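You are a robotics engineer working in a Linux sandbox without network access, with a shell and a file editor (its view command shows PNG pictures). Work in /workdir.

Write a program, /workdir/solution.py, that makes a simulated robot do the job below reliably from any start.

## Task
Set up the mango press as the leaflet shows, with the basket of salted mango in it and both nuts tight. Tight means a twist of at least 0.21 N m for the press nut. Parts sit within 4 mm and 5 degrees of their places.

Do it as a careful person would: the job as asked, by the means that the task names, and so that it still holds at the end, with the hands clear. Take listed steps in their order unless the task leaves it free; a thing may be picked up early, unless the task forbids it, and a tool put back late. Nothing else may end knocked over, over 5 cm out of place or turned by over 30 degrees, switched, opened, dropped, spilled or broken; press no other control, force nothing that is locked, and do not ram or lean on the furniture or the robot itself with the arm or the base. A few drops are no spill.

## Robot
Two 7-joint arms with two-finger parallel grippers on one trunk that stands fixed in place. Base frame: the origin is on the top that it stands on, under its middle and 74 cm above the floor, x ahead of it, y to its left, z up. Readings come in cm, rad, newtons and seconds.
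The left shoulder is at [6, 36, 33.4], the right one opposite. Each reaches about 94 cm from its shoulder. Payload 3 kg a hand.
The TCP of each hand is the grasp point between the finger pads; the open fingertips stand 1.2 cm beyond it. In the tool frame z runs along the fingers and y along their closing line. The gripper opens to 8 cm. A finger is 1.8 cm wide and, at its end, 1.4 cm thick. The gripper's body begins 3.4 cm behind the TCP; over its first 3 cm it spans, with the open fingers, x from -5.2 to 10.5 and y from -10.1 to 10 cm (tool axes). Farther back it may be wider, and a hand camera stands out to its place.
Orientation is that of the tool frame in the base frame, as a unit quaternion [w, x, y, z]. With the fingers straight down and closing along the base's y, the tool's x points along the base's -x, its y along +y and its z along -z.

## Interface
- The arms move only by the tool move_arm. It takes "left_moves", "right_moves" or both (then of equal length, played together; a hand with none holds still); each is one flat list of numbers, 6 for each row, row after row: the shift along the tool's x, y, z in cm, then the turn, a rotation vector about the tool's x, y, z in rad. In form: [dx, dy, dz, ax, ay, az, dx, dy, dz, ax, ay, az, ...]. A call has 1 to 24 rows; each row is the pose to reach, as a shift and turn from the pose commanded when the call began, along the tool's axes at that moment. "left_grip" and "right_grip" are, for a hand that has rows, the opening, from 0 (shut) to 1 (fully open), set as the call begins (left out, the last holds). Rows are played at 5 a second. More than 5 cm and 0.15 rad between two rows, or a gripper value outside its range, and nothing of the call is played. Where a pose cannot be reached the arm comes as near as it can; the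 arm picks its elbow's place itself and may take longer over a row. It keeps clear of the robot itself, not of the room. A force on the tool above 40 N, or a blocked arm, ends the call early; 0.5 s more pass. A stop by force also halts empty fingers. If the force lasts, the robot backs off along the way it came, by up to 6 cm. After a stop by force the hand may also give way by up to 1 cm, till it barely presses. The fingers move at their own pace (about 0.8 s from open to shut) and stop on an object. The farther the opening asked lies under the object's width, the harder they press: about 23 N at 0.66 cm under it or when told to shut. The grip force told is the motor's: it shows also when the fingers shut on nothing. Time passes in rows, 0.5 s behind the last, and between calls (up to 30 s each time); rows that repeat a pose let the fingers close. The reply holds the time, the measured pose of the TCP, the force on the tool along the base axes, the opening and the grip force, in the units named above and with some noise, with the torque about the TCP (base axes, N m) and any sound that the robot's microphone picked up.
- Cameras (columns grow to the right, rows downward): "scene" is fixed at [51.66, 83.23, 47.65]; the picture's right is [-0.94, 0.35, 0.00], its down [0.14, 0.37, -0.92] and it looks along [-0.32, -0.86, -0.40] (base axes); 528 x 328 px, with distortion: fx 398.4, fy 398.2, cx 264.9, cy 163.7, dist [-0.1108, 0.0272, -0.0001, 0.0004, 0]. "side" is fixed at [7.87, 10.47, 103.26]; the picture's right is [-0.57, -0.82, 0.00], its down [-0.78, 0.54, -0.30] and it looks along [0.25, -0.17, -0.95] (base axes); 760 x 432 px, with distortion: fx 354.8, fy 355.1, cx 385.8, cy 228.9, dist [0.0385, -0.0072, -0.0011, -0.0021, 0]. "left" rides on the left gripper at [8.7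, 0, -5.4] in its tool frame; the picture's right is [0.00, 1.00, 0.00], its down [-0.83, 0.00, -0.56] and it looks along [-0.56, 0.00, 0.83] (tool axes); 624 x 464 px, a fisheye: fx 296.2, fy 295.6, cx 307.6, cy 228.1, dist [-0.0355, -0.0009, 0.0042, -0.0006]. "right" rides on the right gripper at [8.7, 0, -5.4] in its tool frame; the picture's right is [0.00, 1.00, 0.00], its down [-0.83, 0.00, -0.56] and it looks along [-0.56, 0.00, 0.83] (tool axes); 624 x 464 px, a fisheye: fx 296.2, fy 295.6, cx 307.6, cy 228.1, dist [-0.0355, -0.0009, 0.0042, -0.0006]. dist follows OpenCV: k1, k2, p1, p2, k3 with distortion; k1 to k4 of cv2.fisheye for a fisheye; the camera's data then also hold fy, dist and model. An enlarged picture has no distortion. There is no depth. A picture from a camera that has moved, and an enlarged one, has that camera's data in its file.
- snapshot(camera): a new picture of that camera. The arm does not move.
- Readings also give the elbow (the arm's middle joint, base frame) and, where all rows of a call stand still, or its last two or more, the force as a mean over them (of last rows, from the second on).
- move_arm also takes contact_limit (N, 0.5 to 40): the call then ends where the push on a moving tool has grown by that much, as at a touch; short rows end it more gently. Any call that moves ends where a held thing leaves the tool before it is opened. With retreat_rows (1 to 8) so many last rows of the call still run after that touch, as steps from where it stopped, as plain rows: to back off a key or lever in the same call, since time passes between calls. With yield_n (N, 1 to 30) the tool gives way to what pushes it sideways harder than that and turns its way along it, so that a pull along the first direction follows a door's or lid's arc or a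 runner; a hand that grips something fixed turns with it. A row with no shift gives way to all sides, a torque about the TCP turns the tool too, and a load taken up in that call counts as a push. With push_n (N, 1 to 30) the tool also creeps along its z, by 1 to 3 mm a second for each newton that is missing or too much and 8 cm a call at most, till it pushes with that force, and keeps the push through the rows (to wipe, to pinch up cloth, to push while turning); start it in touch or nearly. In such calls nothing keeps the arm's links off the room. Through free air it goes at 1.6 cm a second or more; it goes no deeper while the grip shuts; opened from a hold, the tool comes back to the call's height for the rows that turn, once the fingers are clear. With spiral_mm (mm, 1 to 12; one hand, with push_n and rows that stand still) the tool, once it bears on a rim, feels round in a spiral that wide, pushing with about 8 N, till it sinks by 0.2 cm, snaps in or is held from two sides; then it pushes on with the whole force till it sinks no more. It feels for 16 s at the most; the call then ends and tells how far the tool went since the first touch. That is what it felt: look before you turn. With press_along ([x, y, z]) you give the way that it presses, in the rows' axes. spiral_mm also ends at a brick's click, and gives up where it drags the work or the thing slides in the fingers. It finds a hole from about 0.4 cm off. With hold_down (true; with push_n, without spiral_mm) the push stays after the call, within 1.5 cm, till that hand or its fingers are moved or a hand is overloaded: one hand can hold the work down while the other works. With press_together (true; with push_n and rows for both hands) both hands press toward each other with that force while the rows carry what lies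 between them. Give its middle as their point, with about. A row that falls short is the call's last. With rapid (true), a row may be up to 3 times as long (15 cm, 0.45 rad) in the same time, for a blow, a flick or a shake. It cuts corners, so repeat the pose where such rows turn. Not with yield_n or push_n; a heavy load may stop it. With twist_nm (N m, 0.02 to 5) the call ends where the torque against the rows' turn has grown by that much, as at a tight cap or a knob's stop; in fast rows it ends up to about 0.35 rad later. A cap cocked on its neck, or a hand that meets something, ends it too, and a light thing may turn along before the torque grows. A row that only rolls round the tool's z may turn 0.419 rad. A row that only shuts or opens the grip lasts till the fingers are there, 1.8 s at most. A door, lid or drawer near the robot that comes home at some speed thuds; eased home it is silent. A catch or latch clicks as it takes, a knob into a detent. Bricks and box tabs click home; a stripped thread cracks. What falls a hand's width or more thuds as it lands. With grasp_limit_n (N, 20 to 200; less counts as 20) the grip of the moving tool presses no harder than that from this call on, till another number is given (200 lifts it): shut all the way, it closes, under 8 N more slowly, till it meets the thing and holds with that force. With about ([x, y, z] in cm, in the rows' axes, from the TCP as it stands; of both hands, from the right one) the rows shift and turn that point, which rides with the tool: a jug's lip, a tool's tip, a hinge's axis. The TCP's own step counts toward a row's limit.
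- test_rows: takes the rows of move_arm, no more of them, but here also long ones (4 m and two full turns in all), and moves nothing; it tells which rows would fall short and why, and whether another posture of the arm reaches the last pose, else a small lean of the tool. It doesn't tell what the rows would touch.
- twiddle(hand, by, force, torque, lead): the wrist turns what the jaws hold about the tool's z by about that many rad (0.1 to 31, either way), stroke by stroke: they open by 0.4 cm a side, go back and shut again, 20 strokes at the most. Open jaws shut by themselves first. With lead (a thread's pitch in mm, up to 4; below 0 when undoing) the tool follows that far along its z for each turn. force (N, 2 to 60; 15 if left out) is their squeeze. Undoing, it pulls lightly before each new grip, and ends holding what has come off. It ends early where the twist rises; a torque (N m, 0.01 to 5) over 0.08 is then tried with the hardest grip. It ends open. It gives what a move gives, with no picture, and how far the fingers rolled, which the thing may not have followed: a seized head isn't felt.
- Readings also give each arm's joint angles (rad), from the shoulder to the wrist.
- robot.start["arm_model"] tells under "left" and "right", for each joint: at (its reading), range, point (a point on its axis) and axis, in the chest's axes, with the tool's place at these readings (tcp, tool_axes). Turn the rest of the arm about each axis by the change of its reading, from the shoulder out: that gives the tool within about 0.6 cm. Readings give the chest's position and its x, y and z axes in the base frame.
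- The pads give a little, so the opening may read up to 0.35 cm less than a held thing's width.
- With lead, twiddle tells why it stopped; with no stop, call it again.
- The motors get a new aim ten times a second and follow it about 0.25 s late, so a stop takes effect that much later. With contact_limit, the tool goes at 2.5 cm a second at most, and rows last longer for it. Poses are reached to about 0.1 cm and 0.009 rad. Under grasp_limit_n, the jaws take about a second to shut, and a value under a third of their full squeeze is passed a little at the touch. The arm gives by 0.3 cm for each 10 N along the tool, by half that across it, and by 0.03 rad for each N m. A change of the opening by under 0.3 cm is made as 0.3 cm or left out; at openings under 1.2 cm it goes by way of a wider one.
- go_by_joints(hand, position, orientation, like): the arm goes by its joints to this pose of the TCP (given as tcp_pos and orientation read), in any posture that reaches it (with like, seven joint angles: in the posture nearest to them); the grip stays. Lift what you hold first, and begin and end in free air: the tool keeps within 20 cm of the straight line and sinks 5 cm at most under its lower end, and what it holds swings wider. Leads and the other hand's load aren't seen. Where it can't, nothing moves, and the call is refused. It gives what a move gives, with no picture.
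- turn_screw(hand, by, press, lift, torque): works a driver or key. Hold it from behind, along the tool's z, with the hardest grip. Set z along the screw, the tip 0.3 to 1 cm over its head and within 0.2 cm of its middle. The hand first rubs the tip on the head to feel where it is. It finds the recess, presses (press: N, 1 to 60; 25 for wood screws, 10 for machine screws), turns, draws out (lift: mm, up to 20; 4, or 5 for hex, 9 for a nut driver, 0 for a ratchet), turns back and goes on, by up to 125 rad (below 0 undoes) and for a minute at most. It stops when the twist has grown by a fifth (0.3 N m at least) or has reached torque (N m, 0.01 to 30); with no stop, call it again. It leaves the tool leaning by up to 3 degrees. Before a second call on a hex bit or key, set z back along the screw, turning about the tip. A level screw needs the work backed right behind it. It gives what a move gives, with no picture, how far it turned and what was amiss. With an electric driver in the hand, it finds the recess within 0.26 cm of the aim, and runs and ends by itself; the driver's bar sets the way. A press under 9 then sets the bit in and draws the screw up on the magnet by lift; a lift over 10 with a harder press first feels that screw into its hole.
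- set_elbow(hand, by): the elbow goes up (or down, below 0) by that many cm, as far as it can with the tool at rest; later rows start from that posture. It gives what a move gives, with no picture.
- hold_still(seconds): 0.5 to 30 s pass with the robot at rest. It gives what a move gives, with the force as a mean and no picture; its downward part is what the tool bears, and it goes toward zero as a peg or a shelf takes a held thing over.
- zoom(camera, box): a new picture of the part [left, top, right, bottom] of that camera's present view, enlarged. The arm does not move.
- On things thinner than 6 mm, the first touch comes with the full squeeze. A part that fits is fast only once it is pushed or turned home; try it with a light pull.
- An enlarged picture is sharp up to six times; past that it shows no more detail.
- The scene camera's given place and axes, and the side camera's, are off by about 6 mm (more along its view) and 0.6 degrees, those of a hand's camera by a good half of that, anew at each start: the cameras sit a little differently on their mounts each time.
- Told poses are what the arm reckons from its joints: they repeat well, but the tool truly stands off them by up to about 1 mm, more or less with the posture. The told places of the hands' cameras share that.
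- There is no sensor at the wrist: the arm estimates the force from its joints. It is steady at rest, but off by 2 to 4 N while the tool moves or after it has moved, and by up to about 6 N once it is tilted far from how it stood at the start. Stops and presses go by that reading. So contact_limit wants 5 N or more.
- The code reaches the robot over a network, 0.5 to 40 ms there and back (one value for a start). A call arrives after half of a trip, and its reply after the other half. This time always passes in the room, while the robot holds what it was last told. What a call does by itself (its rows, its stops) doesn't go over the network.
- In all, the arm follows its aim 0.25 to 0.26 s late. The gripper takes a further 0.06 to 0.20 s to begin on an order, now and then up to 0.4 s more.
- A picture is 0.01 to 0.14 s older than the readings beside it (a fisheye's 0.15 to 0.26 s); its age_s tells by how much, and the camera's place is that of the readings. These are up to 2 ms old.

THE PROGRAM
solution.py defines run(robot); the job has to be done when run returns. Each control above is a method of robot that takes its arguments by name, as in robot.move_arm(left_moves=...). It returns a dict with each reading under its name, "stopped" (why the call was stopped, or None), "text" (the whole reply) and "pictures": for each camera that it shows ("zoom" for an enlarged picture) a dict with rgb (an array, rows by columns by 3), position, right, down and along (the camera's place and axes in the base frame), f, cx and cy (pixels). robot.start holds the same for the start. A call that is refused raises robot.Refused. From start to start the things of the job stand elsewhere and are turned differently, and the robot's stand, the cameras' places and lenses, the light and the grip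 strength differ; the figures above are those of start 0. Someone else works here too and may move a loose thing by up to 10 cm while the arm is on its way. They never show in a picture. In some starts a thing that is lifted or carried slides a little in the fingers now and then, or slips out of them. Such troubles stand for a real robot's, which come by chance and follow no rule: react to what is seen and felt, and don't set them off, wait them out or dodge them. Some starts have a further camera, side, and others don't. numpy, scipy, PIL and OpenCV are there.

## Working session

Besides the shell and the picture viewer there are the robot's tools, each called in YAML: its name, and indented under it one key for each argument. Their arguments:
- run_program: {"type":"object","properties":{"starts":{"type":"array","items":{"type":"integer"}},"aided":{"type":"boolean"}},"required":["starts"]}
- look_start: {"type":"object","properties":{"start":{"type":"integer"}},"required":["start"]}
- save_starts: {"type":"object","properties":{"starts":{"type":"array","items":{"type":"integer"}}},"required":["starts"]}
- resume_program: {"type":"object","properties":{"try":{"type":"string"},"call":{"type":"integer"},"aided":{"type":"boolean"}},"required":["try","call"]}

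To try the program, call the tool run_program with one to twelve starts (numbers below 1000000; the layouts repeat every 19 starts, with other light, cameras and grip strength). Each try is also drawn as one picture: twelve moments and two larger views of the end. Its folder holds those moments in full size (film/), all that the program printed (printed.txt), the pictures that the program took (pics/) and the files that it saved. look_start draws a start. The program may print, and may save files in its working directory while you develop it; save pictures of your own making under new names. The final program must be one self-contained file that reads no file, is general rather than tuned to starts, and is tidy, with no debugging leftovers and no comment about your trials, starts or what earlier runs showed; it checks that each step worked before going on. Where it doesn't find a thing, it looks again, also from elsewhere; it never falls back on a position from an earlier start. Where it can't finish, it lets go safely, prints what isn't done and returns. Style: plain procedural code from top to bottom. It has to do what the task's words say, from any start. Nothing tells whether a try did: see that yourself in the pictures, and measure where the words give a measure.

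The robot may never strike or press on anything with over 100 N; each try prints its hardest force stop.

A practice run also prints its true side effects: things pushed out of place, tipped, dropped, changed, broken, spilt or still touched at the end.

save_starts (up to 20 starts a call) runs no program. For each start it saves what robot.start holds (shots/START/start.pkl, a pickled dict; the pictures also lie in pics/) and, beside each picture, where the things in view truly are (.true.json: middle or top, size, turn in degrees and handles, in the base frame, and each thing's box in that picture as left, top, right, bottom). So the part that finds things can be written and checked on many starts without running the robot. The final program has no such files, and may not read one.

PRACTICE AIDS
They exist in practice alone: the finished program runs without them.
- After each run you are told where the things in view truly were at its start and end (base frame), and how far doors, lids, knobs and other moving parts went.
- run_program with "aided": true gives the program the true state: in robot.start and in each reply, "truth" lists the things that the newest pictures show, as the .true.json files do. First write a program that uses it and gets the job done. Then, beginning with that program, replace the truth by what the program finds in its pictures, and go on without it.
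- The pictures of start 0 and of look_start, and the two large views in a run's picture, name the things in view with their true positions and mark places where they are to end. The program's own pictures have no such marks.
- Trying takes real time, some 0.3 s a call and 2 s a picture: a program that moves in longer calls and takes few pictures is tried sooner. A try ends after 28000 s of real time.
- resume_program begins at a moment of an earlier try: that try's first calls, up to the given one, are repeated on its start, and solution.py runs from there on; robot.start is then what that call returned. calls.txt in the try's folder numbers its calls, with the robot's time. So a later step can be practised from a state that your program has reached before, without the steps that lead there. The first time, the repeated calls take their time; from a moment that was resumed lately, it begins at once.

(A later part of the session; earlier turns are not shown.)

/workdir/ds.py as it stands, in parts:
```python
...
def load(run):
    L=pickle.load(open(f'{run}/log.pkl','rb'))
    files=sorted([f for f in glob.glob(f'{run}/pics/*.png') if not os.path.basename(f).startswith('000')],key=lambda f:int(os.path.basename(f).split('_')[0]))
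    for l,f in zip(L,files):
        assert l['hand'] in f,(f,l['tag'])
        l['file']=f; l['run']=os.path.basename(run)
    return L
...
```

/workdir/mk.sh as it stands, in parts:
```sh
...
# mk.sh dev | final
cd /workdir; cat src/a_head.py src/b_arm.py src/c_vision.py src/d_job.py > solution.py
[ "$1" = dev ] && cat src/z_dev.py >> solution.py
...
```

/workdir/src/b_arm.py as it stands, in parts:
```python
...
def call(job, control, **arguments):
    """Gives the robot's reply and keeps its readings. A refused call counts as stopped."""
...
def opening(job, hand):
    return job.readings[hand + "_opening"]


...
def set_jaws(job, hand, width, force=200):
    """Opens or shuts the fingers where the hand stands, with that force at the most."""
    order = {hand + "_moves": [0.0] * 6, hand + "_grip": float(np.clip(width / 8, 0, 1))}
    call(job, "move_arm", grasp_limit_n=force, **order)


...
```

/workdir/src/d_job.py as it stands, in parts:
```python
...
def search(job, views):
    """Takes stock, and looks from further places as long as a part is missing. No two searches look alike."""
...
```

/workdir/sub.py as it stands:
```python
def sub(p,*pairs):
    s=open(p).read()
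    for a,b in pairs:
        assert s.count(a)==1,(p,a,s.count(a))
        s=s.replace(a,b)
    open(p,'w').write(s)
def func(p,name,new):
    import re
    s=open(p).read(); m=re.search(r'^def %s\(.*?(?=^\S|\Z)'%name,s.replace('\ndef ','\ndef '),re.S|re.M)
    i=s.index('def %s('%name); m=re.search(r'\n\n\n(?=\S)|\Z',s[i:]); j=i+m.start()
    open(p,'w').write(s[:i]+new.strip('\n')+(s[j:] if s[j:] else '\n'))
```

```bash
cd /workdir && grep -H -E "passed its|its limit" runs/*/log.txt | cut -c1-260 | tail -12; grep -h "twiddle" runs/05[3-9]*/log.txt runs/06[01]*/log.txt | sed -E "s/.*\} [-0-9.None]+ [0-9None]+ //; s/\[.*//" | cut -c1-90 | sed -E 's/[0-9]+\.?[0-9]*/N/g' | sort | uniq -c | sort -rn | head
```

```text
runs/026_start38/log.txt:[830 p63] twiddle {'hand': 'right', 'by': 17.5, 'lead': 1.25, 'torque': 0.3} 13.614 6 the force on the tool passed its limit at 40 N (the readings are from after the stop); the commanded pose is now the measured one [32.98, -4.48, 16.6
runs/027_start44/log.txt:[114 p12]   stop move_arm stopped in row 7 (right hand): the force on the tool passed its limit at 40 N (the readings are from after the [28.07, 3.39, 4.98] [1.1, 0.8, -0.7]
runs/067_start27/log.txt:[493 p38]   stop FORCE move_arm stopped in row 1 (right hand): the force on the tool passed its limit at 40 N (the readings are from after the stop); the commanded pose is now the me [([58.06, 25.98, 39.03], [-1.1, -1.6, -1.1]), ([27.9
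    103 None 
     42 the twist at the wrist rose to the torque asked for 
```

```bash
cd /workdir && python3 - <<'E'
from sub import sub
sub('src/b_arm.py',
('''    """Opens or shuts the fingers where the hand stands, with that force at the most."""
    order = {hand + "_moves": [0.0] * 6, hand + "_grip": float(np.clip(width / 8, 0, 1))}
    call(job, "move_arm", grasp_limit_n=force, **order)
''','''    """Opens or shuts the fingers with that force at the most. Fingers that halt while opening are told again."""
    order = {hand + "_moves": [0.0] * 6, hand + "_grip": float(np.clip(width / 8, 0, 1))}
    for _ in range(2):
        call(job, "move_arm", grasp_limit_n=force, **order)
        if opening(job, hand) > width - 0.4:
            break
'''))
E
./mk.sh final && awk 'length>120' solution.py | wc -l && python3 - <<'E'
import ast,re
s=open('/workdir/solution.py').read(); t=ast.parse(s)
names=[n.name for n in t.body if isinstance(n,(ast.FunctionDef,ast.ClassDef))]+[x.id for n in t.body if isinstance(n,ast.Assign) for tg in n.targets for x in ast.walk(tg) if isinstance(x,ast.Name)]
print('unused:',[n for n in names if len(re.findall(r'\b%s\b'%n,s))<2])
for f in [n for n in ast.walk(t) if isinstance(n,ast.FunctionDef)]:
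    used={x.id for x in ast.walk(f) if isinstance(x,ast.Name) and isinstance(x.ctx,ast.Load)}
    st={x.id for x in ast.walk(f) if isinstance(x,ast.Name) and isinstance(x.ctx,ast.Store)}|{a.arg for a in f.args.args}
    u=[x for x in st-used if x!='_']
    if u: print(f.name,u)
print(re.findall(r'open\(|pickle|truth|import os|import sys|start \d|trial',s))
E
cp solution.py final_v4.py; rm -rf src_v4; cp -r src src_v4
```

```text
1449 solution.py
0
unused: ['run']
[]
```

run_program:
  starts: [124,125,126,127,128,129,130,131,132,133]

```text
start 124: the program ran to its end; ended at 1012 s after 603 calls; force stops 0; side effects: none; picture: runs/071_start124/film.png
truly, at the start (base frame, cm): brine dish middle [38.2, 22.8, 2.1], turned -90.0 degrees; mango basket middle [38.8, -16.2, 4.3], turned -90.0 degrees; pressing plate middle [26.7, 23.2, 2.3], turned -23.0 degrees; pressure block middle [31.5, 33.4, 3.5], turned 51.0 degrees; press bar middle [23.8, -18.9, 1.6], turned -90.0 degrees; press nut middle [39.4, -23.5, 1.5], turned -87.0 degrees; press nut middle [34.3, -27.3, 1.5], turned 17.0 degrees; mango press leaflet middle [60.9, -3.4, 13.3], turned -92.0 degrees; press bed middle [33.0, 3.3, 8.6], turned -90.0 degrees; press work board middle [33.0, 3.3, 0.4], turned -90.0 degrees
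truly, at the end (base frame, cm): brine dish middle [33.0, 3.2, 4.2], turned -123.0 degrees; mango basket middle [33.1, 3.2, 6.8], turned -89.0 degrees; pressing plate middle [33.0, 3.2, 10.0], turned 1.0 degrees; pressure block middle [33.1, 3.1, 12.0], turned 61.0 degrees; press bar middle [33.0, 3.2, 14.6], turned -90.0 degrees; press nut middle [33.0, -4.6, 16.1], turned -32.0 degrees; press nut middle [33.1, 11.0, 16.1], turned 0.0 degrees; mango press leaflet middle [60.9, -3.4, 13.3], turned -92.0 degrees
Trying the plate again: the plate has been moved.
The mango press is set up, and both nuts are tight.

start 125: the program ran to its end; ended at 1022 s after 593 calls; force stops 0; side effects: none; picture: runs/071_start125/film.png
truly, at the start (base frame, cm): brine dish middle [38.2, 22.8, 2.1], turned -90.0 degrees; mango basket middle [38.8, -16.2, 4.3], turned -90.0 degrees; pressing plate middle [21.6, 28.7, 2.3], turned -34.0 degrees; pressure block middle [35.7, 32.5, 3.5], turned 153.0 degrees; press bar middle [23.8, -18.9, 1.6], turned -90.0 degrees; press nut middle [37.7, -23.8, 1.5], turned -67.0 degrees; press nut middle [30.5, -25.7, 1.5], turned -90.0 degrees; mango press leaflet middle [58.7, 5.7, 13.3], turned -96.0 degrees; press bed middle [33.0, 3.3, 8.6], turned -90.0 degrees; press work board middle [33.0, 3.3, 0.4], turned -90.0 degrees
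truly, at the end (base frame, cm): brine dish middle [33.0, 3.3, 4.2], turned -123.0 degrees; mango basket middle [33.0, 3.3, 6.8], turned -90.0 degrees; pressing plate middle [33.0, 3.2, 10.0], turned -38.0 degrees; pressure block middle [33.0, 3.2, 12.0], turned 148.0 degrees; press bar middle [33.0, 3.2, 14.6], turned -90.0 degrees; press nut middle [33.0, -4.5, 16.1], turned -18.0 degrees; press nut middle [33.0, 11.1, 16.1], turned -101.0 degrees; mango press leaflet middle [58.7, 5.7, 13.3], turned -96.0 degrees
Trying the bar again: the bar has been moved.
The mango press is set up, and both nuts are tight.

start 126: the program ran to its end; ended at 1371 s after 1503 calls; force stops 0; side effects: none; picture: runs/071_start126/film.png
truly, at the start (base frame, cm): brine dish middle [38.2, 22.8, 2.1], turned -90.0 degrees; mango basket middle [38.8, -16.2, 4.3], turned -90.0 degrees; pressing plate middle [23.4, 20.7, 2.3], turned -173.0 degrees; pressure block middle [35.0, 33.3, 3.5], turned 157.0 degrees; press bar middle [21.7, -26.1, 1.6], turned -48.0 degrees; press nut middle [23.9, -10.8, 1.5], turned 155.0 degrees; press nut middle [39.2, -25.6, 1.5], turned 177.0 degrees; mango press leaflet middle [58.2, 11.3, 13.3], turned -93.0 degrees; press bed middle [33.0, 3.3, 8.6], turned -90.0 degrees
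truly, at the end (base frame, cm): brine dish middle [33.0, 3.3, 4.2], turned -120.0 degrees; mango basket middle [33.1, 3.4, 6.8], turned -88.0 degrees; pressing plate middle [33.1, 3.4, 10.0], turned -148.0 degrees; pressure block middle [33.2, 3.4, 12.0], turned 168.0 degrees; press bar middle [19.8, -25.2, 1.5], turned -49.0 degrees; press nut middle [23.9, -10.8, 1.5], turned 155.0 degrees; press nut middle [39.2, -25.6, 1.5], turned 177.0 degrees; mango press leaflet middle [58.2, 11.3, 13.3], turned -93.0 degrees
Trying the bar again: the bar does not lie in the fingers as it should.
Trying the bar again: the bar has been moved.
Trying the bar again: while reaching for the bar: the arm fell short.
Trying the bar again: neither hand can get at the bar.
Trying the bar again: neither hand can get at the bar.
Trying the bar again: neither hand can get at the bar.
Trying the bar again: neither hand can get at the bar.
Trying the bar again: neither hand can get at the bar.
Trying the bar again: neither hand can get at the bar.
Trying the bar again: neither hand can get at the bar.
Trying the bar again: neither hand can get at the bar.
Trying the bar again: neither hand can get at the bar.
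Trying the bar again: neither hand can get at the bar.
Trying the bar again: neither hand can get at the bar.
Trying the bar again: neither hand can get at the bar.
Trying the bar again: neither hand can get at the bar.
Trying the bar again: neither hand can get at the bar.
Trying the bar again: while reaching for the bar: the arm fell short.
Trying the bar again: neither hand can get at the bar.
Trying the bar again: neither hand can get at the bar.
Trying the bar again: neither hand can get at the bar.
Trying the bar again: neither hand can get at the bar.
Trying the bar again: neither hand can get at the bar.
Trying the bar again: neither hand can get at the bar.
Stopped: neither hand can get at the bar. Not done: bar, nut, nut.

start 127: the program ran to its end; ended at 1154 s after 685 calls; force stops 1, the hardest at 40 N; side effects: none; picture: runs/071_start127/film.png
truly, at the start (base frame, cm): brine dish middle [33.2, 22.8, 2.1], turned -90.0 degrees; mango basket middle [33.8, -16.2, 4.3], turned -90.0 degrees; pressing plate middle [21.0, 21.8, 2.3], turned -90.0 degrees; pressure block middle [32.0, 32.7, 3.5], turned -116.0 degrees; press bar middle [18.8, -18.9, 1.6], turned -90.0 degrees; press nut middle [33.3, -26.8, 1.5], turned 42.0 degrees; press nut middle [17.1, -2.5, 1.5], turned -106.0 degrees; mango press leaflet middle [53.8, -7.9, 13.3], turned -89.0 degrees; press bed middle [28.0, 3.3, 8.6], turned -90.0 degrees; press work board middle [28.0, 3.3, 0.4], turned -90.0 degrees
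truly, at the end (base frame, cm): brine dish middle [28.0, 3.3, 4.2], turned -58.0 degrees; mango basket middle [28.0, 3.3, 6.8], turned -62.0 degrees; pressing plate middle [28.0, 3.3, 10.0], turned -65.0 degrees; pressure block middle [27.9, 3.2, 12.0], turned -119.0 degrees; press bar middle [28.0, 3.2, 14.6], turned -90.0 degrees; press nut middle [28.0, 11.1, 16.1], turned -41.0 degrees; press nut middle [27.9, -4.5, 16.1], turned -53.0 degrees; mango press leaflet middle [53.8, -7.9, 13.3], turned -89.0 degrees
Trying the dish again: the dish has been moved.
Trying the block again: while bringing the block to the press: stopped in row 6 (right hand): the held thing left the tool.
Trying the block again: the block has been moved.
The mango press is set up, and both nuts are tight.

start 128: the program ran to its end; ended at 1005 s after 596 calls; force stops 0; side effects: none; picture: runs/071_start128/film.png
truly, at the start (base frame, cm): brine dish middle [38.2, 22.8, 2.1], turned -90.0 degrees; mango basket middle [37.4, -14.4, 4.3], turned -169.0 degrees; pressing plate middle [21.8, 23.0, 2.3], turned 33.0 degrees; pressure block middle [21.2, 13.2, 3.5], turned -67.0 degrees; press bar middle [23.8, -18.9, 1.6], turned -90.0 degrees; press nut middle [30.0, -13.2, 1.5], turned -90.0 degrees; press nut middle [36.2, -24.8, 1.5], turned 3.0 degrees; mango press leaflet middle [60.2, 10.0, 13.3], turned -89.0 degrees; press bed middle [33.0, 3.3, 8.6], turned -90.0 degrees; press work board middle [33.0, 3.3, 0.4], turned -90.0 degrees
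truly, at the end (base frame, cm): brine dish middle [33.0, 3.3, 4.2], turned -123.0 degrees; mango basket middle [33.2, 3.2, 6.8], turned -169.0 degrees; pressing plate middle [33.2, 3.2, 10.0], turned 28.0 degrees; pressure block middle [33.2, 3.2, 12.0], turned -131.0 degrees; press bar middle [33.1, 3.2, 14.6], turned -90.0 degrees; press nut middle [33.0, -4.5, 16.1], turned -124.0 degrees; press nut middle [33.1, 11.1, 16.1], turned -2.0 degrees; mango press leaflet middle [60.2, 10.0, 13.3], turned -89.0 degrees
The mango press is set up, and both nuts are tight.

start 129: the program ran to its end; ended at 996 s after 587 calls; force stops 0; side effects: none; picture: runs/071_start129/film.png
truly, at the start (base frame, cm): brine dish middle [33.2, 17.8, 2.1], turned -90.0 degrees; mango basket middle [33.8, -21.2, 4.3], turned -90.0 degrees; pressing plate middle [21.0, 16.8, 2.3], turned -90.0 degrees; pressure block middle [20.0, 24.3, 3.5], turned -76.0 degrees; press bar middle [18.8, -23.9, 1.6], turned -90.0 degrees; press nut middle [18.0, 1.6, 1.5], turned 104.0 degrees; press nut middle [24.5, -32.1, 1.5], turned 87.0 degrees; mango press leaflet middle [55.2, 6.1, 13.3], turned -89.0 degrees; press bed middle [28.0, -1.7, 8.6], turned -90.0 degrees; press work board middle [28.0, -1.7, 0.4], turned -90.0 degrees
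truly, at the end (base frame, cm): brine dish middle [28.0, -1.6, 4.2], turned -121.0 degrees; mango basket middle [27.9, -1.7, 6.8], turned -57.0 degrees; pressing plate middle [27.9, -1.7, 10.0], turned -66.0 degrees; pressure block middle [27.8, -1.7, 12.0], turned -81.0 degrees; press bar middle [27.9, -1.7, 14.6], turned -91.0 degrees; press nut middle [27.8, -9.4, 16.1], turned 18.0 degrees; press nut middle [28.1, 6.2, 16.1], turned 72.0 degrees; mango press leaflet middle [55.2, 6.1, 13.3], turned -89.0 degrees
The mango press is set up, and both nuts are tight.

start 130: the program ran to its end; ended at 1069 s after 615 calls; force stops 0; side effects: none; picture: runs/071_start130/film.png
truly, at the start (base frame, cm): brine dish middle [38.4, 22.0, 2.1], turned 11.0 degrees; mango basket middle [38.8, -16.2, 4.3], turned -90.0 degrees; pressing plate middle [23.4, 21.2, 2.3], turned -5.0 degrees; pressure block middle [21.9, 10.6, 3.5], turned 175.0 degrees; press bar middle [23.8, -18.9, 1.6], turned -90.0 degrees; press nut middle [30.0, -13.2, 1.5], turned -90.0 degrees; press nut middle [29.8, -21.4, 1.5], turned -150.0 degrees; mango press leaflet middle [60.6, -4.4, 13.3], turned -91.0 degrees; press bed middle [33.0, 3.3, 8.6], turned -90.0 degrees; press work board middle [33.0, 3.3, 0.4], turned -90.0 degrees
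truly, at the end (base frame, cm): brine dish middle [33.0, 3.3, 4.2], turned -63.0 degrees; mango basket middle [33.0, 3.3, 6.8], turned -57.0 degrees; pressing plate middle [33.0, 3.3, 10.0], turned 5.0 degrees; pressure block middle [33.0, 3.3, 12.0], turned -137.0 degrees; press bar middle [33.1, 3.3, 14.6], turned -91.0 degrees; press nut middle [33.0, -4.5, 16.1], turned -119.0 degrees; press nut middle [33.1, 11.1, 16.1], turned -158.0 degrees; mango press leaflet middle [60.6, -4.4, 13.3], turned -91.0 degrees
Trying the basket again: while lifting the basket: stopped in row 4 (left hand): the held thing left the tool.
Trying the basket again: the basket has been moved.
The mango press is set up, and both nuts are tight.

start 131: the program ran to its end; ended at 1050 s after 610 calls; force stops 0; side effects: none; picture: runs/071_start131/film.png
truly, at the start (base frame, cm): brine dish middle [33.2, 12.8, 2.1], turned -90.0 degrees; mango basket middle [33.8, -26.2, 4.3], turned -90.0 degrees; pressing plate middle [17.0, 18.1, 2.3], turned -179.0 degrees; pressure block middle [32.9, 23.5, 3.5], turned 46.0 degrees; press bar middle [18.8, -28.9, 1.6], turned -90.0 degrees; press nut middle [23.7, -26.8, 1.5], turned -123.0 degrees; press nut middle [23.4, -32.7, 1.5], turned -110.0 degrees; mango press leaflet middle [54.1, -7.9, 13.3], turned -91.0 degrees; press bed middle [28.0, -6.7, 8.6], turned -90.0 degrees
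truly, at the end (base frame, cm): brine dish middle [27.8, -6.6, 4.2], turned -104.0 degrees; mango basket middle [27.7, -6.7, 6.8], turned -60.0 degrees; pressing plate middle [27.8, -6.7, 10.0], turned 174.0 degrees; pressure block middle [27.7, -6.7, 12.0], turned 40.0 degrees; press bar middle [27.7, -6.6, 14.6], turned -92.0 degrees; press nut middle [28.0, 1.1, 16.1], turned -140.0 degrees; press nut middle [27.4, -14.5, 16.1], turned -130.0 degrees; mango press leaflet middle [54.1, -7.9, 13.3], turned -91.0 degrees
The mango press is set up, and both nuts are tight.

start 132: the program ran to its end; ended at 980 s after 586 calls; force stops 0; side effects: none; picture: runs/071_start132/film.png
truly, at the start (base frame, cm): brine dish middle [33.2, 27.8, 2.1], turned -90.0 degrees; mango basket middle [33.7, -9.5, 4.3], turned -111.0 degrees; pressing plate middle [22.2, 24.8, 2.3], turned -76.0 degrees; pressure block middle [31.6, 37.1, 3.5], turned -137.0 degrees; press bar middle [17.3, -17.4, 1.6], turned 109.0 degrees; press nut middle [25.0, -12.5, 1.5], turned -75.0 degrees; press nut middle [31.4, -22.1, 1.5], turned 158.0 degrees; mango press leaflet middle [55.3, 9.6, 13.3], turned -90.0 degrees
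truly, at the end (base frame, cm): brine dish middle [28.2, 8.4, 4.2], turned -81.0 degrees; mango basket middle [28.3, 8.4, 6.8], turned -23.0 degrees; pressing plate middle [28.3, 8.4, 10.0], turned -38.0 degrees; pressure block middle [28.3, 8.4, 12.0], turned -144.0 degrees; press bar middle [28.1, 8.4, 14.6], turned 88.0 degrees; press nut middle [28.3, 16.2, 16.1], turned -138.0 degrees; press nut middle [27.8, 0.6, 16.1], turned 124.0 degrees; mango press leaflet middle [55.3, 9.6, 13.3], turned -90.0 degrees
Trying the dish again: while lifting the dish: stopped in row 13 (right hand): the held thing left the tool.
The mango press is set up, and both nuts are tight.

start 133: the program ran to its end; ended at 1058 s after 602 calls; force stops 0; side effects: none; picture: runs/071_start133/film.png
truly, at the start (base frame, cm): brine dish middle [38.2, 22.8, 2.1], turned -90.0 degrees; mango basket middle [38.8, -16.2, 4.3], turned -90.0 degrees; pressing plate middle [26.0, 23.5, 2.3], turned 113.0 degrees; pressure block middle [41.0, 32.1, 3.5], turned -174.0 degrees; press bar middle [23.8, -18.9, 1.6], turned -90.0 degrees; press nut middle [28.8, -26.6, 1.5], turned 44.0 degrees; press nut middle [41.6, -27.4, 1.5], turned -121.0 degrees; mango press leaflet middle [58.2, 4.0, 13.3], turned -86.0 degrees
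truly, at the end (base frame, cm): brine dish middle [32.9, 3.2, 4.2], turned -124.0 degrees; mango basket middle [32.8, 3.2, 6.8], turned -88.0 degrees; pressing plate middle [32.8, 3.2, 10.0], turned 122.0 degrees; pressure block middle [32.8, 3.2, 12.0], turned 150.0 degrees; press bar middle [32.8, 3.2, 14.6], turned -92.0 degrees; press nut middle [32.6, -4.5, 16.1], turned 25.0 degrees; press nut middle [33.0, 11.1, 16.1], turned -66.0 degrees; mango press leaflet middle [58.2, 4.0, 13.3], turned -86.0 degrees
Trying the basket again: the basket has been moved.
The mango press is set up, and both nuts are tight.
```

View /workdir/runs/071_start126/film.png

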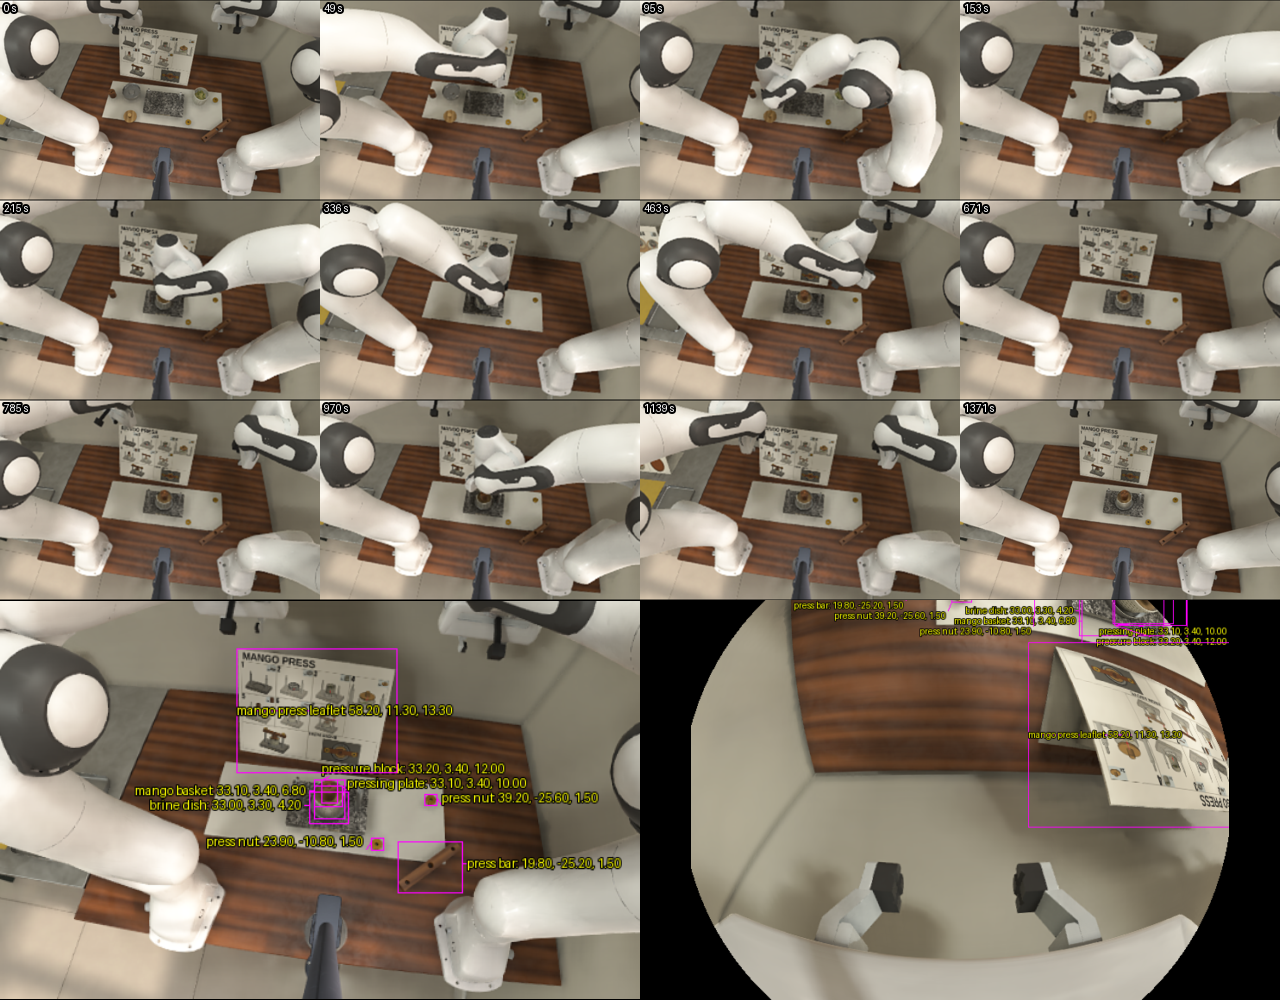

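```bash
cd /workdir
grep -H -E "PLAN bar|held bar" runs/*_start{12,31,50,69,88,107}/log.txt 2>/dev/null | grep -E "runs/0(4[7-9]|5|6)" | cut -c6-200 | tail -24; ls runs/071_start126/pics | sed -n '36,50p' | tr '\n' ' '
```

```text
061_start69/log.txt:[392 p52]   held bar [5.54, -0.06, 0.72] [0.0, -0.34, -0.04] foot 16.36 0.67 open 2.75 err [-0.01, 0.06, -0.04] tilt 0 yaw -91
061_start69/log.txt:[398 p53]   held bar [5.59, -0.04, 0.65] [0.02, 0.34, 0.16] foot 13.81 0.66 open 2.75 err [-0.02, 0.15, 0.01] tilt 0 yaw -90
048_start88/log.txt:[351 p38] PLAN bar left [25.46, -30.3, 2.2] -48 -> -90 lean 0 cost 11.0 room 3.4
048_start88/log.txt:[387 p41]   held bar [5.48, 0.06, 1.71] [-0.01, -2.8, -0.39] foot 19.39 0.77 open 2.75 err [0.08, -0.08, 0.09] tilt 2 yaw -89
048_start88/log.txt:[391 p42]   held bar [5.48, 0.07, 1.72] [-0.0, -0.2, 0.04] foot 17.44 0.76 open 2.75 err [0.1, -0.09, 0.04] tilt 0 yaw -90
048_start88/log.txt:[401 p43]   held bar [5.48, 0.07, 1.74] [-0.0, -0.12, 0.03] foot 13.84 0.78 open 2.75 err [0.12, -0.11, 0.04] tilt 0 yaw -90
050_start107/log.txt:[287 p33] PLAN bar left [25.47, -30.03, 2.2] -48 -> -90 lean 0 cost 10.9 room 3.4
050_start107/log.txt:[325 p36]   held bar [5.57, 0.1, 1.34] [-0.02, -0.41, -0.44] foot 19.67 0.74 open 2.73 err [0.18, 0.08, 0.07] tilt 0 yaw -89
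050_start107/log.txt:[328 p37]   held bar [5.57, 0.12, 1.37] [-0.0, -0.14, -0.11] foot 17.34 0.76 open 2.73 err [0.15, 0.08, 0.14] tilt 0 yaw -90
050_start107/log.txt:[338 p38]   held bar [5.58, 0.16, 1.28] [0.0, 0.8, 0.39] foot 13.99 0.75 open 2.73 err [0.15, 0.1, 0.09] tilt 1 yaw -90
053_start107/log.txt:[309 p39] PLAN bar left [25.44, -30.04, 2.2] -48 -> -90 lean 0 cost 12.3 room 3.4
053_start107/log.txt:[342 p42]   held bar [5.57, 0.05, 1.39] [-0.01, 0.17, -0.73] foot 19.56 0.8 open 2.73 err [0.12, 0.02, 0.06] tilt 0 yaw -47
053_start107/log.txt:[346 p43]   held bar [5.62, 0.14, 1.42] [-0.04, -0.31, 0.08] foot 19.71 0.7 open 2.73 err [0.14, 0.06, 0.11] tilt 0 yaw -90
053_start107/log.txt:[349 p44]   held bar [5.64, 0.1, 1.4] [0.0, 0.28, 0.02] foot 17.31 0.75 open 2.73 err [0.1, 0.06, 0.11] tilt 0 yaw -91
053_start107/log.txt:[360 p45]   held bar [5.71, 0.12, 1.03] [0.0, 4.05, 0.1] foot 14.48 0.74 open 2.73 err [0.17, 0.13, 0.08] tilt 4 yaw -91
053_start107/log.txt:[362 p46]   held bar [5.7, 0.08, 1.05] [-0.03, -0.14, -0.11] foot 19.53 0.79 open 2.73 err [0.19, 0.07, 0.03] tilt 1 yaw -91
053_start107/log.txt:[365 p47]   held bar [5.71, 0.11, 1.01] [-0.03, -0.06, 0.03] foot 19.69 0.74 open 2.73 err [0.21, 0.04, 0.09] tilt 0 yaw -91
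053_start107/log.txt:[368 p48]   held bar [5.72, 0.11, 1.0] [-0.03, 0.04, 0.09] foot 17.35 0.72 open 2.73 err [0.11, 0.1, 0.05] tilt 1 yaw -91
053_start107/log.txt:[378 p49]   held bar [5.76, 0.09, 0.66] [0.01, 3.43, -0.09] foot 14.4 0.72 open 2.73 err [0.15, 0.11, 0.1] tilt 4 yaw -91
053_start107/log.txt:[381 p50]   held bar [5.74, 0.11, 0.71] [-0.02, -0.46, 0.02] foot 19.57 0.8 open 2.73 err [0.19, 0.04, 0.07] tilt 1 yaw -91
053_start107/log.txt:[383 p51]   held bar [5.76, 0.09, 0.74] [-0.01, -0.0, 0.07] foot 19.62 0.78 open 2.73 err [0.12, 0.1, 0.02] tilt 0 yaw -91
053_start107/log.txt:[387 p52]   held bar [5.75, 0.09, 0.71] [0.0, 0.06, 0.03] foot 17.39 0.79 open 2.73 err [0.16, 0.04, 0.09] tilt 0 yaw -91
053_start107/log.txt:[395 p53]   held bar [5.78, 0.15, 0.7] [0.02, 0.06, 0.09] foot 16.45 0.79 open 2.73 err [0.11, 0.15, 0.05] tilt 1 yaw -91
053_start107/log.txt:[401 p54]   held bar [5.77, 0.11, 0.68] [0.04, 0.1, 0.28] foot 13.93 0.74 open 2.73 err [0.14, 0.07, 0.03] tilt 1 yaw -90
1010_right.png 1015_right.json 1015_right.png 1022_right.json 1022_right.png 1027_left.json 1027_left.png 1029_right.json 1029_right.png 1035_right.json 1035_right.png 103_right.json 103_right.png 1059_right.json 1059_right.png 
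```

```bash
cd /workdir && ls runs/071_start126/pics | grep png | sort -n | sed -n '38,56p' | tr '\n' ' '; echo; python3 - <<'E'
import glob,os,cv2,numpy as np,json
F=sorted([f for f in glob.glob('runs/071_start126/pics/*.png') if not os.path.basename(f).startswith('000')],key=lambda f:int(os.path.basename(f).split('_')[0]))
for i,f in enumerate(F[32:48]):
    j=json.load(open(f[:-4]+'.json')); print(i+32,os.path.basename(f),np.round(j['position'],1))
E
grep -E "PLAN bar|held bar|LET GO|  stop" runs/061_start69/log.txt | sed -n '/PLAN bar/,/p53/p' | cut -c1-150 | head -30
```

```text
235_right.png 239_right.png 247_right.png 251_right.png 282_left.png 290_left.png 300_left.png 303_left.png 307_left.png 315_left.png 318_left.png 321_left.png 325_left.png 333_left.png 336_left.png 339_left.png 343_left.png 351_left.png 354_left.png 
32 232_right.png [39.2 25.9 27.5]
33 235_right.png [38.5 -3.3 27.5]
34 239_right.png [38.5 -3.2 21.4]
35 247_right.png [38.6 -3.1 18.3]
36 251_right.png [38.6 -3.1 26.4]
37 282_left.png [ 19.5 -23.7  26.4]
38 290_left.png [ 19.5 -23.5  10.3]
39 300_left.png [ 19.5 -23.5  26.4]
40 303_left.png [38.9  6.5 26.6]
41 307_left.png [39.2  6.7 24.1]
42 315_left.png [33.1  6.7 20.8]
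43 318_left.png [33.1  7.1 25.8]
44 321_left.png [39.2  7.1 25.8]
45 325_left.png [39.2  7.  23.6]
46 333_left.png [33.2  7.  21.5]
47 336_left.png [33.3  7.5 25.1]
[304 p38] PLAN bar left [25.26, -30.29, 2.2] -48 -> -90 lean 0 cost 12.3 room 3.4
[338 p41]   held bar [5.45, 0.06, 1.4] [-0.01, -0.08, 0.01] foot 19.64 0.7 open 2.75 err [-0.08, 0.09, -0.06] tilt 0 yaw -48
[342 p42]   held bar [5.35, 0.02, 1.68] [0.02, -2.71, -0.06] foot 19.35 0.66 open 2.75 err [0.04, 0.02, -0.05] tilt 2 yaw -89
[346 p43]   held bar [5.37, 0.02, 1.7] [-0.0, -0.18, 0.15] foot 17.27 0.71 open 2.75 err [0.04, 0.07, -0.03] tilt 0 yaw -91
[355 p43]   stop move_arm stopped in row 17 (left hand): the force on the tool changed by as much as was asked; the commanded pose now l [32.97, -2.1,
[356 p44]   held bar [5.45, -0.04, 1.38] [0.02, 3.7, -0.36] foot 14.32 0.66 open 2.75 err [0.01, 0.1, 0.02] tilt 4 yaw -90
[359 p45]   held bar [5.23, -0.05, 1.42] [0.01, 0.01, -0.08] foot 19.58 0.67 open 2.75 err [-0.02, -0.11, -0.02] tilt 0 yaw -90
[361 p46]   held bar [5.24, -0.04, 1.39] [0.01, -0.02, 0.09] foot 19.58 0.68 open 2.75 err [0.05, -0.15, -0.02] tilt 0 yaw -91
[365 p47]   held bar [5.43, -0.07, 1.45] [-0.02, -0.82, -0.07] foot 17.25 0.67 open 2.75 err [-0.04, 0.07, -0.05] tilt 1 yaw -91
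[374 p47]   stop move_arm stopped in row 15 (left hand): the force on the tool changed by as much as was asked; the commanded pose now l [33.03, -2.15
[375 p48]   held bar [5.58, -0.05, 0.73] [-0.0, 7.28, -0.07] foot 15.33 0.65 open 2.75 err [0.01, 0.25, 0.03] tilt 8 yaw -91
[378 p49]   held bar [5.53, -0.08, 0.72] [-0.02, -0.11, -0.01] foot 19.55 0.82 open 2.75 err [0.02, 0.13, -0.05] tilt 0 yaw -91
[380 p50]   held bar [5.57, -0.07, 0.72] [-0.03, 0.07, 0.07] foot 19.56 0.74 open 2.75 err [-0.0, 0.1, -0.04] tilt 0 yaw -91
[384 p51]   held bar [5.58, -0.06, 0.71] [-0.01, -0.04, 0.03] foot 17.24 0.72 open 2.75 err [0.02, 0.1, 0.04] tilt 1 yaw -91
[391 p51]   stop move_arm stopped in row 6 (left hand): the force on the tool changed by as much as was asked; the commanded pose now li [33.05, -2.15
[392 p52]   held bar [5.54, -0.06, 0.72] [0.0, -0.34, -0.04] foot 16.36 0.67 open 2.75 err [-0.01, 0.06, -0.04] tilt 0 yaw -91
[397 p52]   stop move_arm stopped in row 2 (left hand): it sank and bears again, or is held from two sides; the commanded pose is now th [32.98, -2.11
[398 p53]   held bar [5.59, -0.04, 0.65] [0.02, 0.34, 0.16] foot 13.81 0.66 open 2.75 err [-0.02, 0.15, 0.01] tilt 0 yaw -90
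```

```bash
cd /workdir && python3 - <<'E'
import glob,re,collections
T=collections.defaultdict(list)
for f in sorted(glob.glob('runs/0[3-6]*/log.txt')):
    t=open(f).read(); s=int(re.search(r'start(\d+)',f)[1])
    for seg in t.split('PLAN bar')[1:]:
        seg=seg.split('PLAN ')[0]; H=re.findall(r'held bar \[(\S+), .*?foot (\S+)',seg)
        if H and 'seated bar' in seg or len(H)>3:
            low=sum(float(z)<16.9 for x,z in H)
            T[s%19].append(f"{seg.split()[0][0]}{float(H[0][0]):+.0f}"+('' if low<2 else f"(x{low})"))
for k in sorted(T): print(k,' '.join(T[k]))
E
```

```text
0 l+0(x2) l+0 l+0(x3) l+0 l+0
1 l+0 l-0
2 l+0(x3) l+3(x3) l+3(x2)
3 l+0 l+0 l+0 l-0 l-0
4 l+0 l+0
5 l+0(x3) l+0
6 l-3 l-3
7 l-3 l-3
8 l-0
9 l-3 l-3 l-3 l-3
10 l+0
11 l+0(x2)
12 l+5 l+5 l+6 l+6(x4) l+5 l+5(x4)
13 l+0 l+0(x3) l+0(x2)
14 l+0
15 l+0 l-5
16 l-3 l-3 l-3
17 l-5 l-5
18 l+0 l+0 l-0 l+0(x2)
```

```bash
cd /workdir && python3 - <<'E'
import glob,re
for f in sorted(glob.glob('runs/0[3-6]*/log.txt')):
    t=open(f).read()
    for seg in t.split('PLAN bar')[1:]:
        seg=seg.split('PLAN ')[0]; H=re.findall(r'held bar \[(\S+), .*?foot (\S+) (\S+) open \S+ err \[(.*?)\]',seg)
        if sum(float(h[1])<16.9 for h in H)>1: print(f[5:-8],H[0][0],' | '.join(f"{z} e[{e.replace(' ','')}]" for x,z,s,e in H if float(z)<18))
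E
```

```text
032_start57 0.07 17.33 e[0.01,0.02,0.03] | 14.95 e[0.03,0.07,0.05] | 17.37 e[0.05,0.07,0.07] | 13.81 e[0.0,0.03,0.01]
032_start59 0.0 17.4 e[0.2,0.1,0.1] | 16.38 e[0.17,0.13,0.08] | 17.41 e[0.18,0.16,0.01] | 16.35 e[0.16,0.1,0.05] | 13.81 e[0.21,0.13,0.01]
032_start62 0.14 17.26 e[0.02,0.01,0.06] | 14.91 e[0.12,0.0,0.01] | 17.37 e[0.05,-0.01,0.07] | 16.28 e[0.05,0.01,0.08] | 13.8 e[0.05,-0.04,-0.0]
047_start78 3.24 17.36 e[-0.03,0.0,0.06] | 16.52 e[-0.03,-0.02,0.12] | 17.44 e[0.01,-0.02,0.14] | 15.07 e[0.01,-0.01,0.07] | 13.85 e[0.02,-0.07,0.05]
048_start76 0.06 17.26 e[0.17,0.05,0.06] | 16.32 e[0.09,0.02,0.02] | 17.27 e[0.1,0.08,0.07] | 14.92 e[0.14,0.07,0.02] | 13.83 e[0.1,0.0,0.03]
048_start87 0.1 17.3 e[0.12,-0.0,0.1] | 16.3 e[0.07,0.09,0.0] | 17.37 e[0.08,0.03,0.07] | 13.85 e[0.08,-0.01,0.05]
053_start107 5.57 17.31 e[0.1,0.06,0.11] | 14.48 e[0.17,0.13,0.08] | 17.35 e[0.11,0.1,0.05] | 14.4 e[0.15,0.11,0.1] | 17.39 e[0.16,0.04,0.09] | 16.45 e[0.11,0.15,0.05] | 13.93 e[0.14,0.07,0.03]
058_start89 0.02 17.3 e[0.09,0.26,0.1] | 16.36 e[0.11,0.21,0.06] | 17.36 e[-0.0,0.21,0.06] | 16.35 e[0.09,0.15,0.05] | 13.84 e[0.0,0.13,0.04]
059_start97 2.94 17.39 e[-0.09,0.18,0.09] | 16.42 e[-0.0,0.12,0.12] | 17.35 e[-0.01,0.14,0.05] | 13.86 e[-0.03,0.19,0.06]
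061_start69 5.45 17.27 e[0.04,0.07,-0.03] | 14.32 e[0.01,0.1,0.02] | 17.25 e[-0.04,0.07,-0.05] | 15.33 e[0.01,0.25,0.03] | 17.24 e[0.02,0.1,0.04] | 16.36 e[-0.01,0.06,-0.04] | 13.81 e[-0.02,0.15,0.01]
061_start89 0.03 17.32 e[0.03,0.21,0.02] | 16.33 e[0.05,0.2,0.03] | 17.37 e[0.02,0.2,0.07] | 13.86 e[0.04,0.2,0.06]
061_start94 0.02 17.3 e[-0.04,-0.06,-0.0] | 15.94 e[-0.13,-0.16,-0.06] | 17.38 e[-0.04,-0.05,-0.02] | 13.75 e[-0.03,-0.06,-0.05]
```

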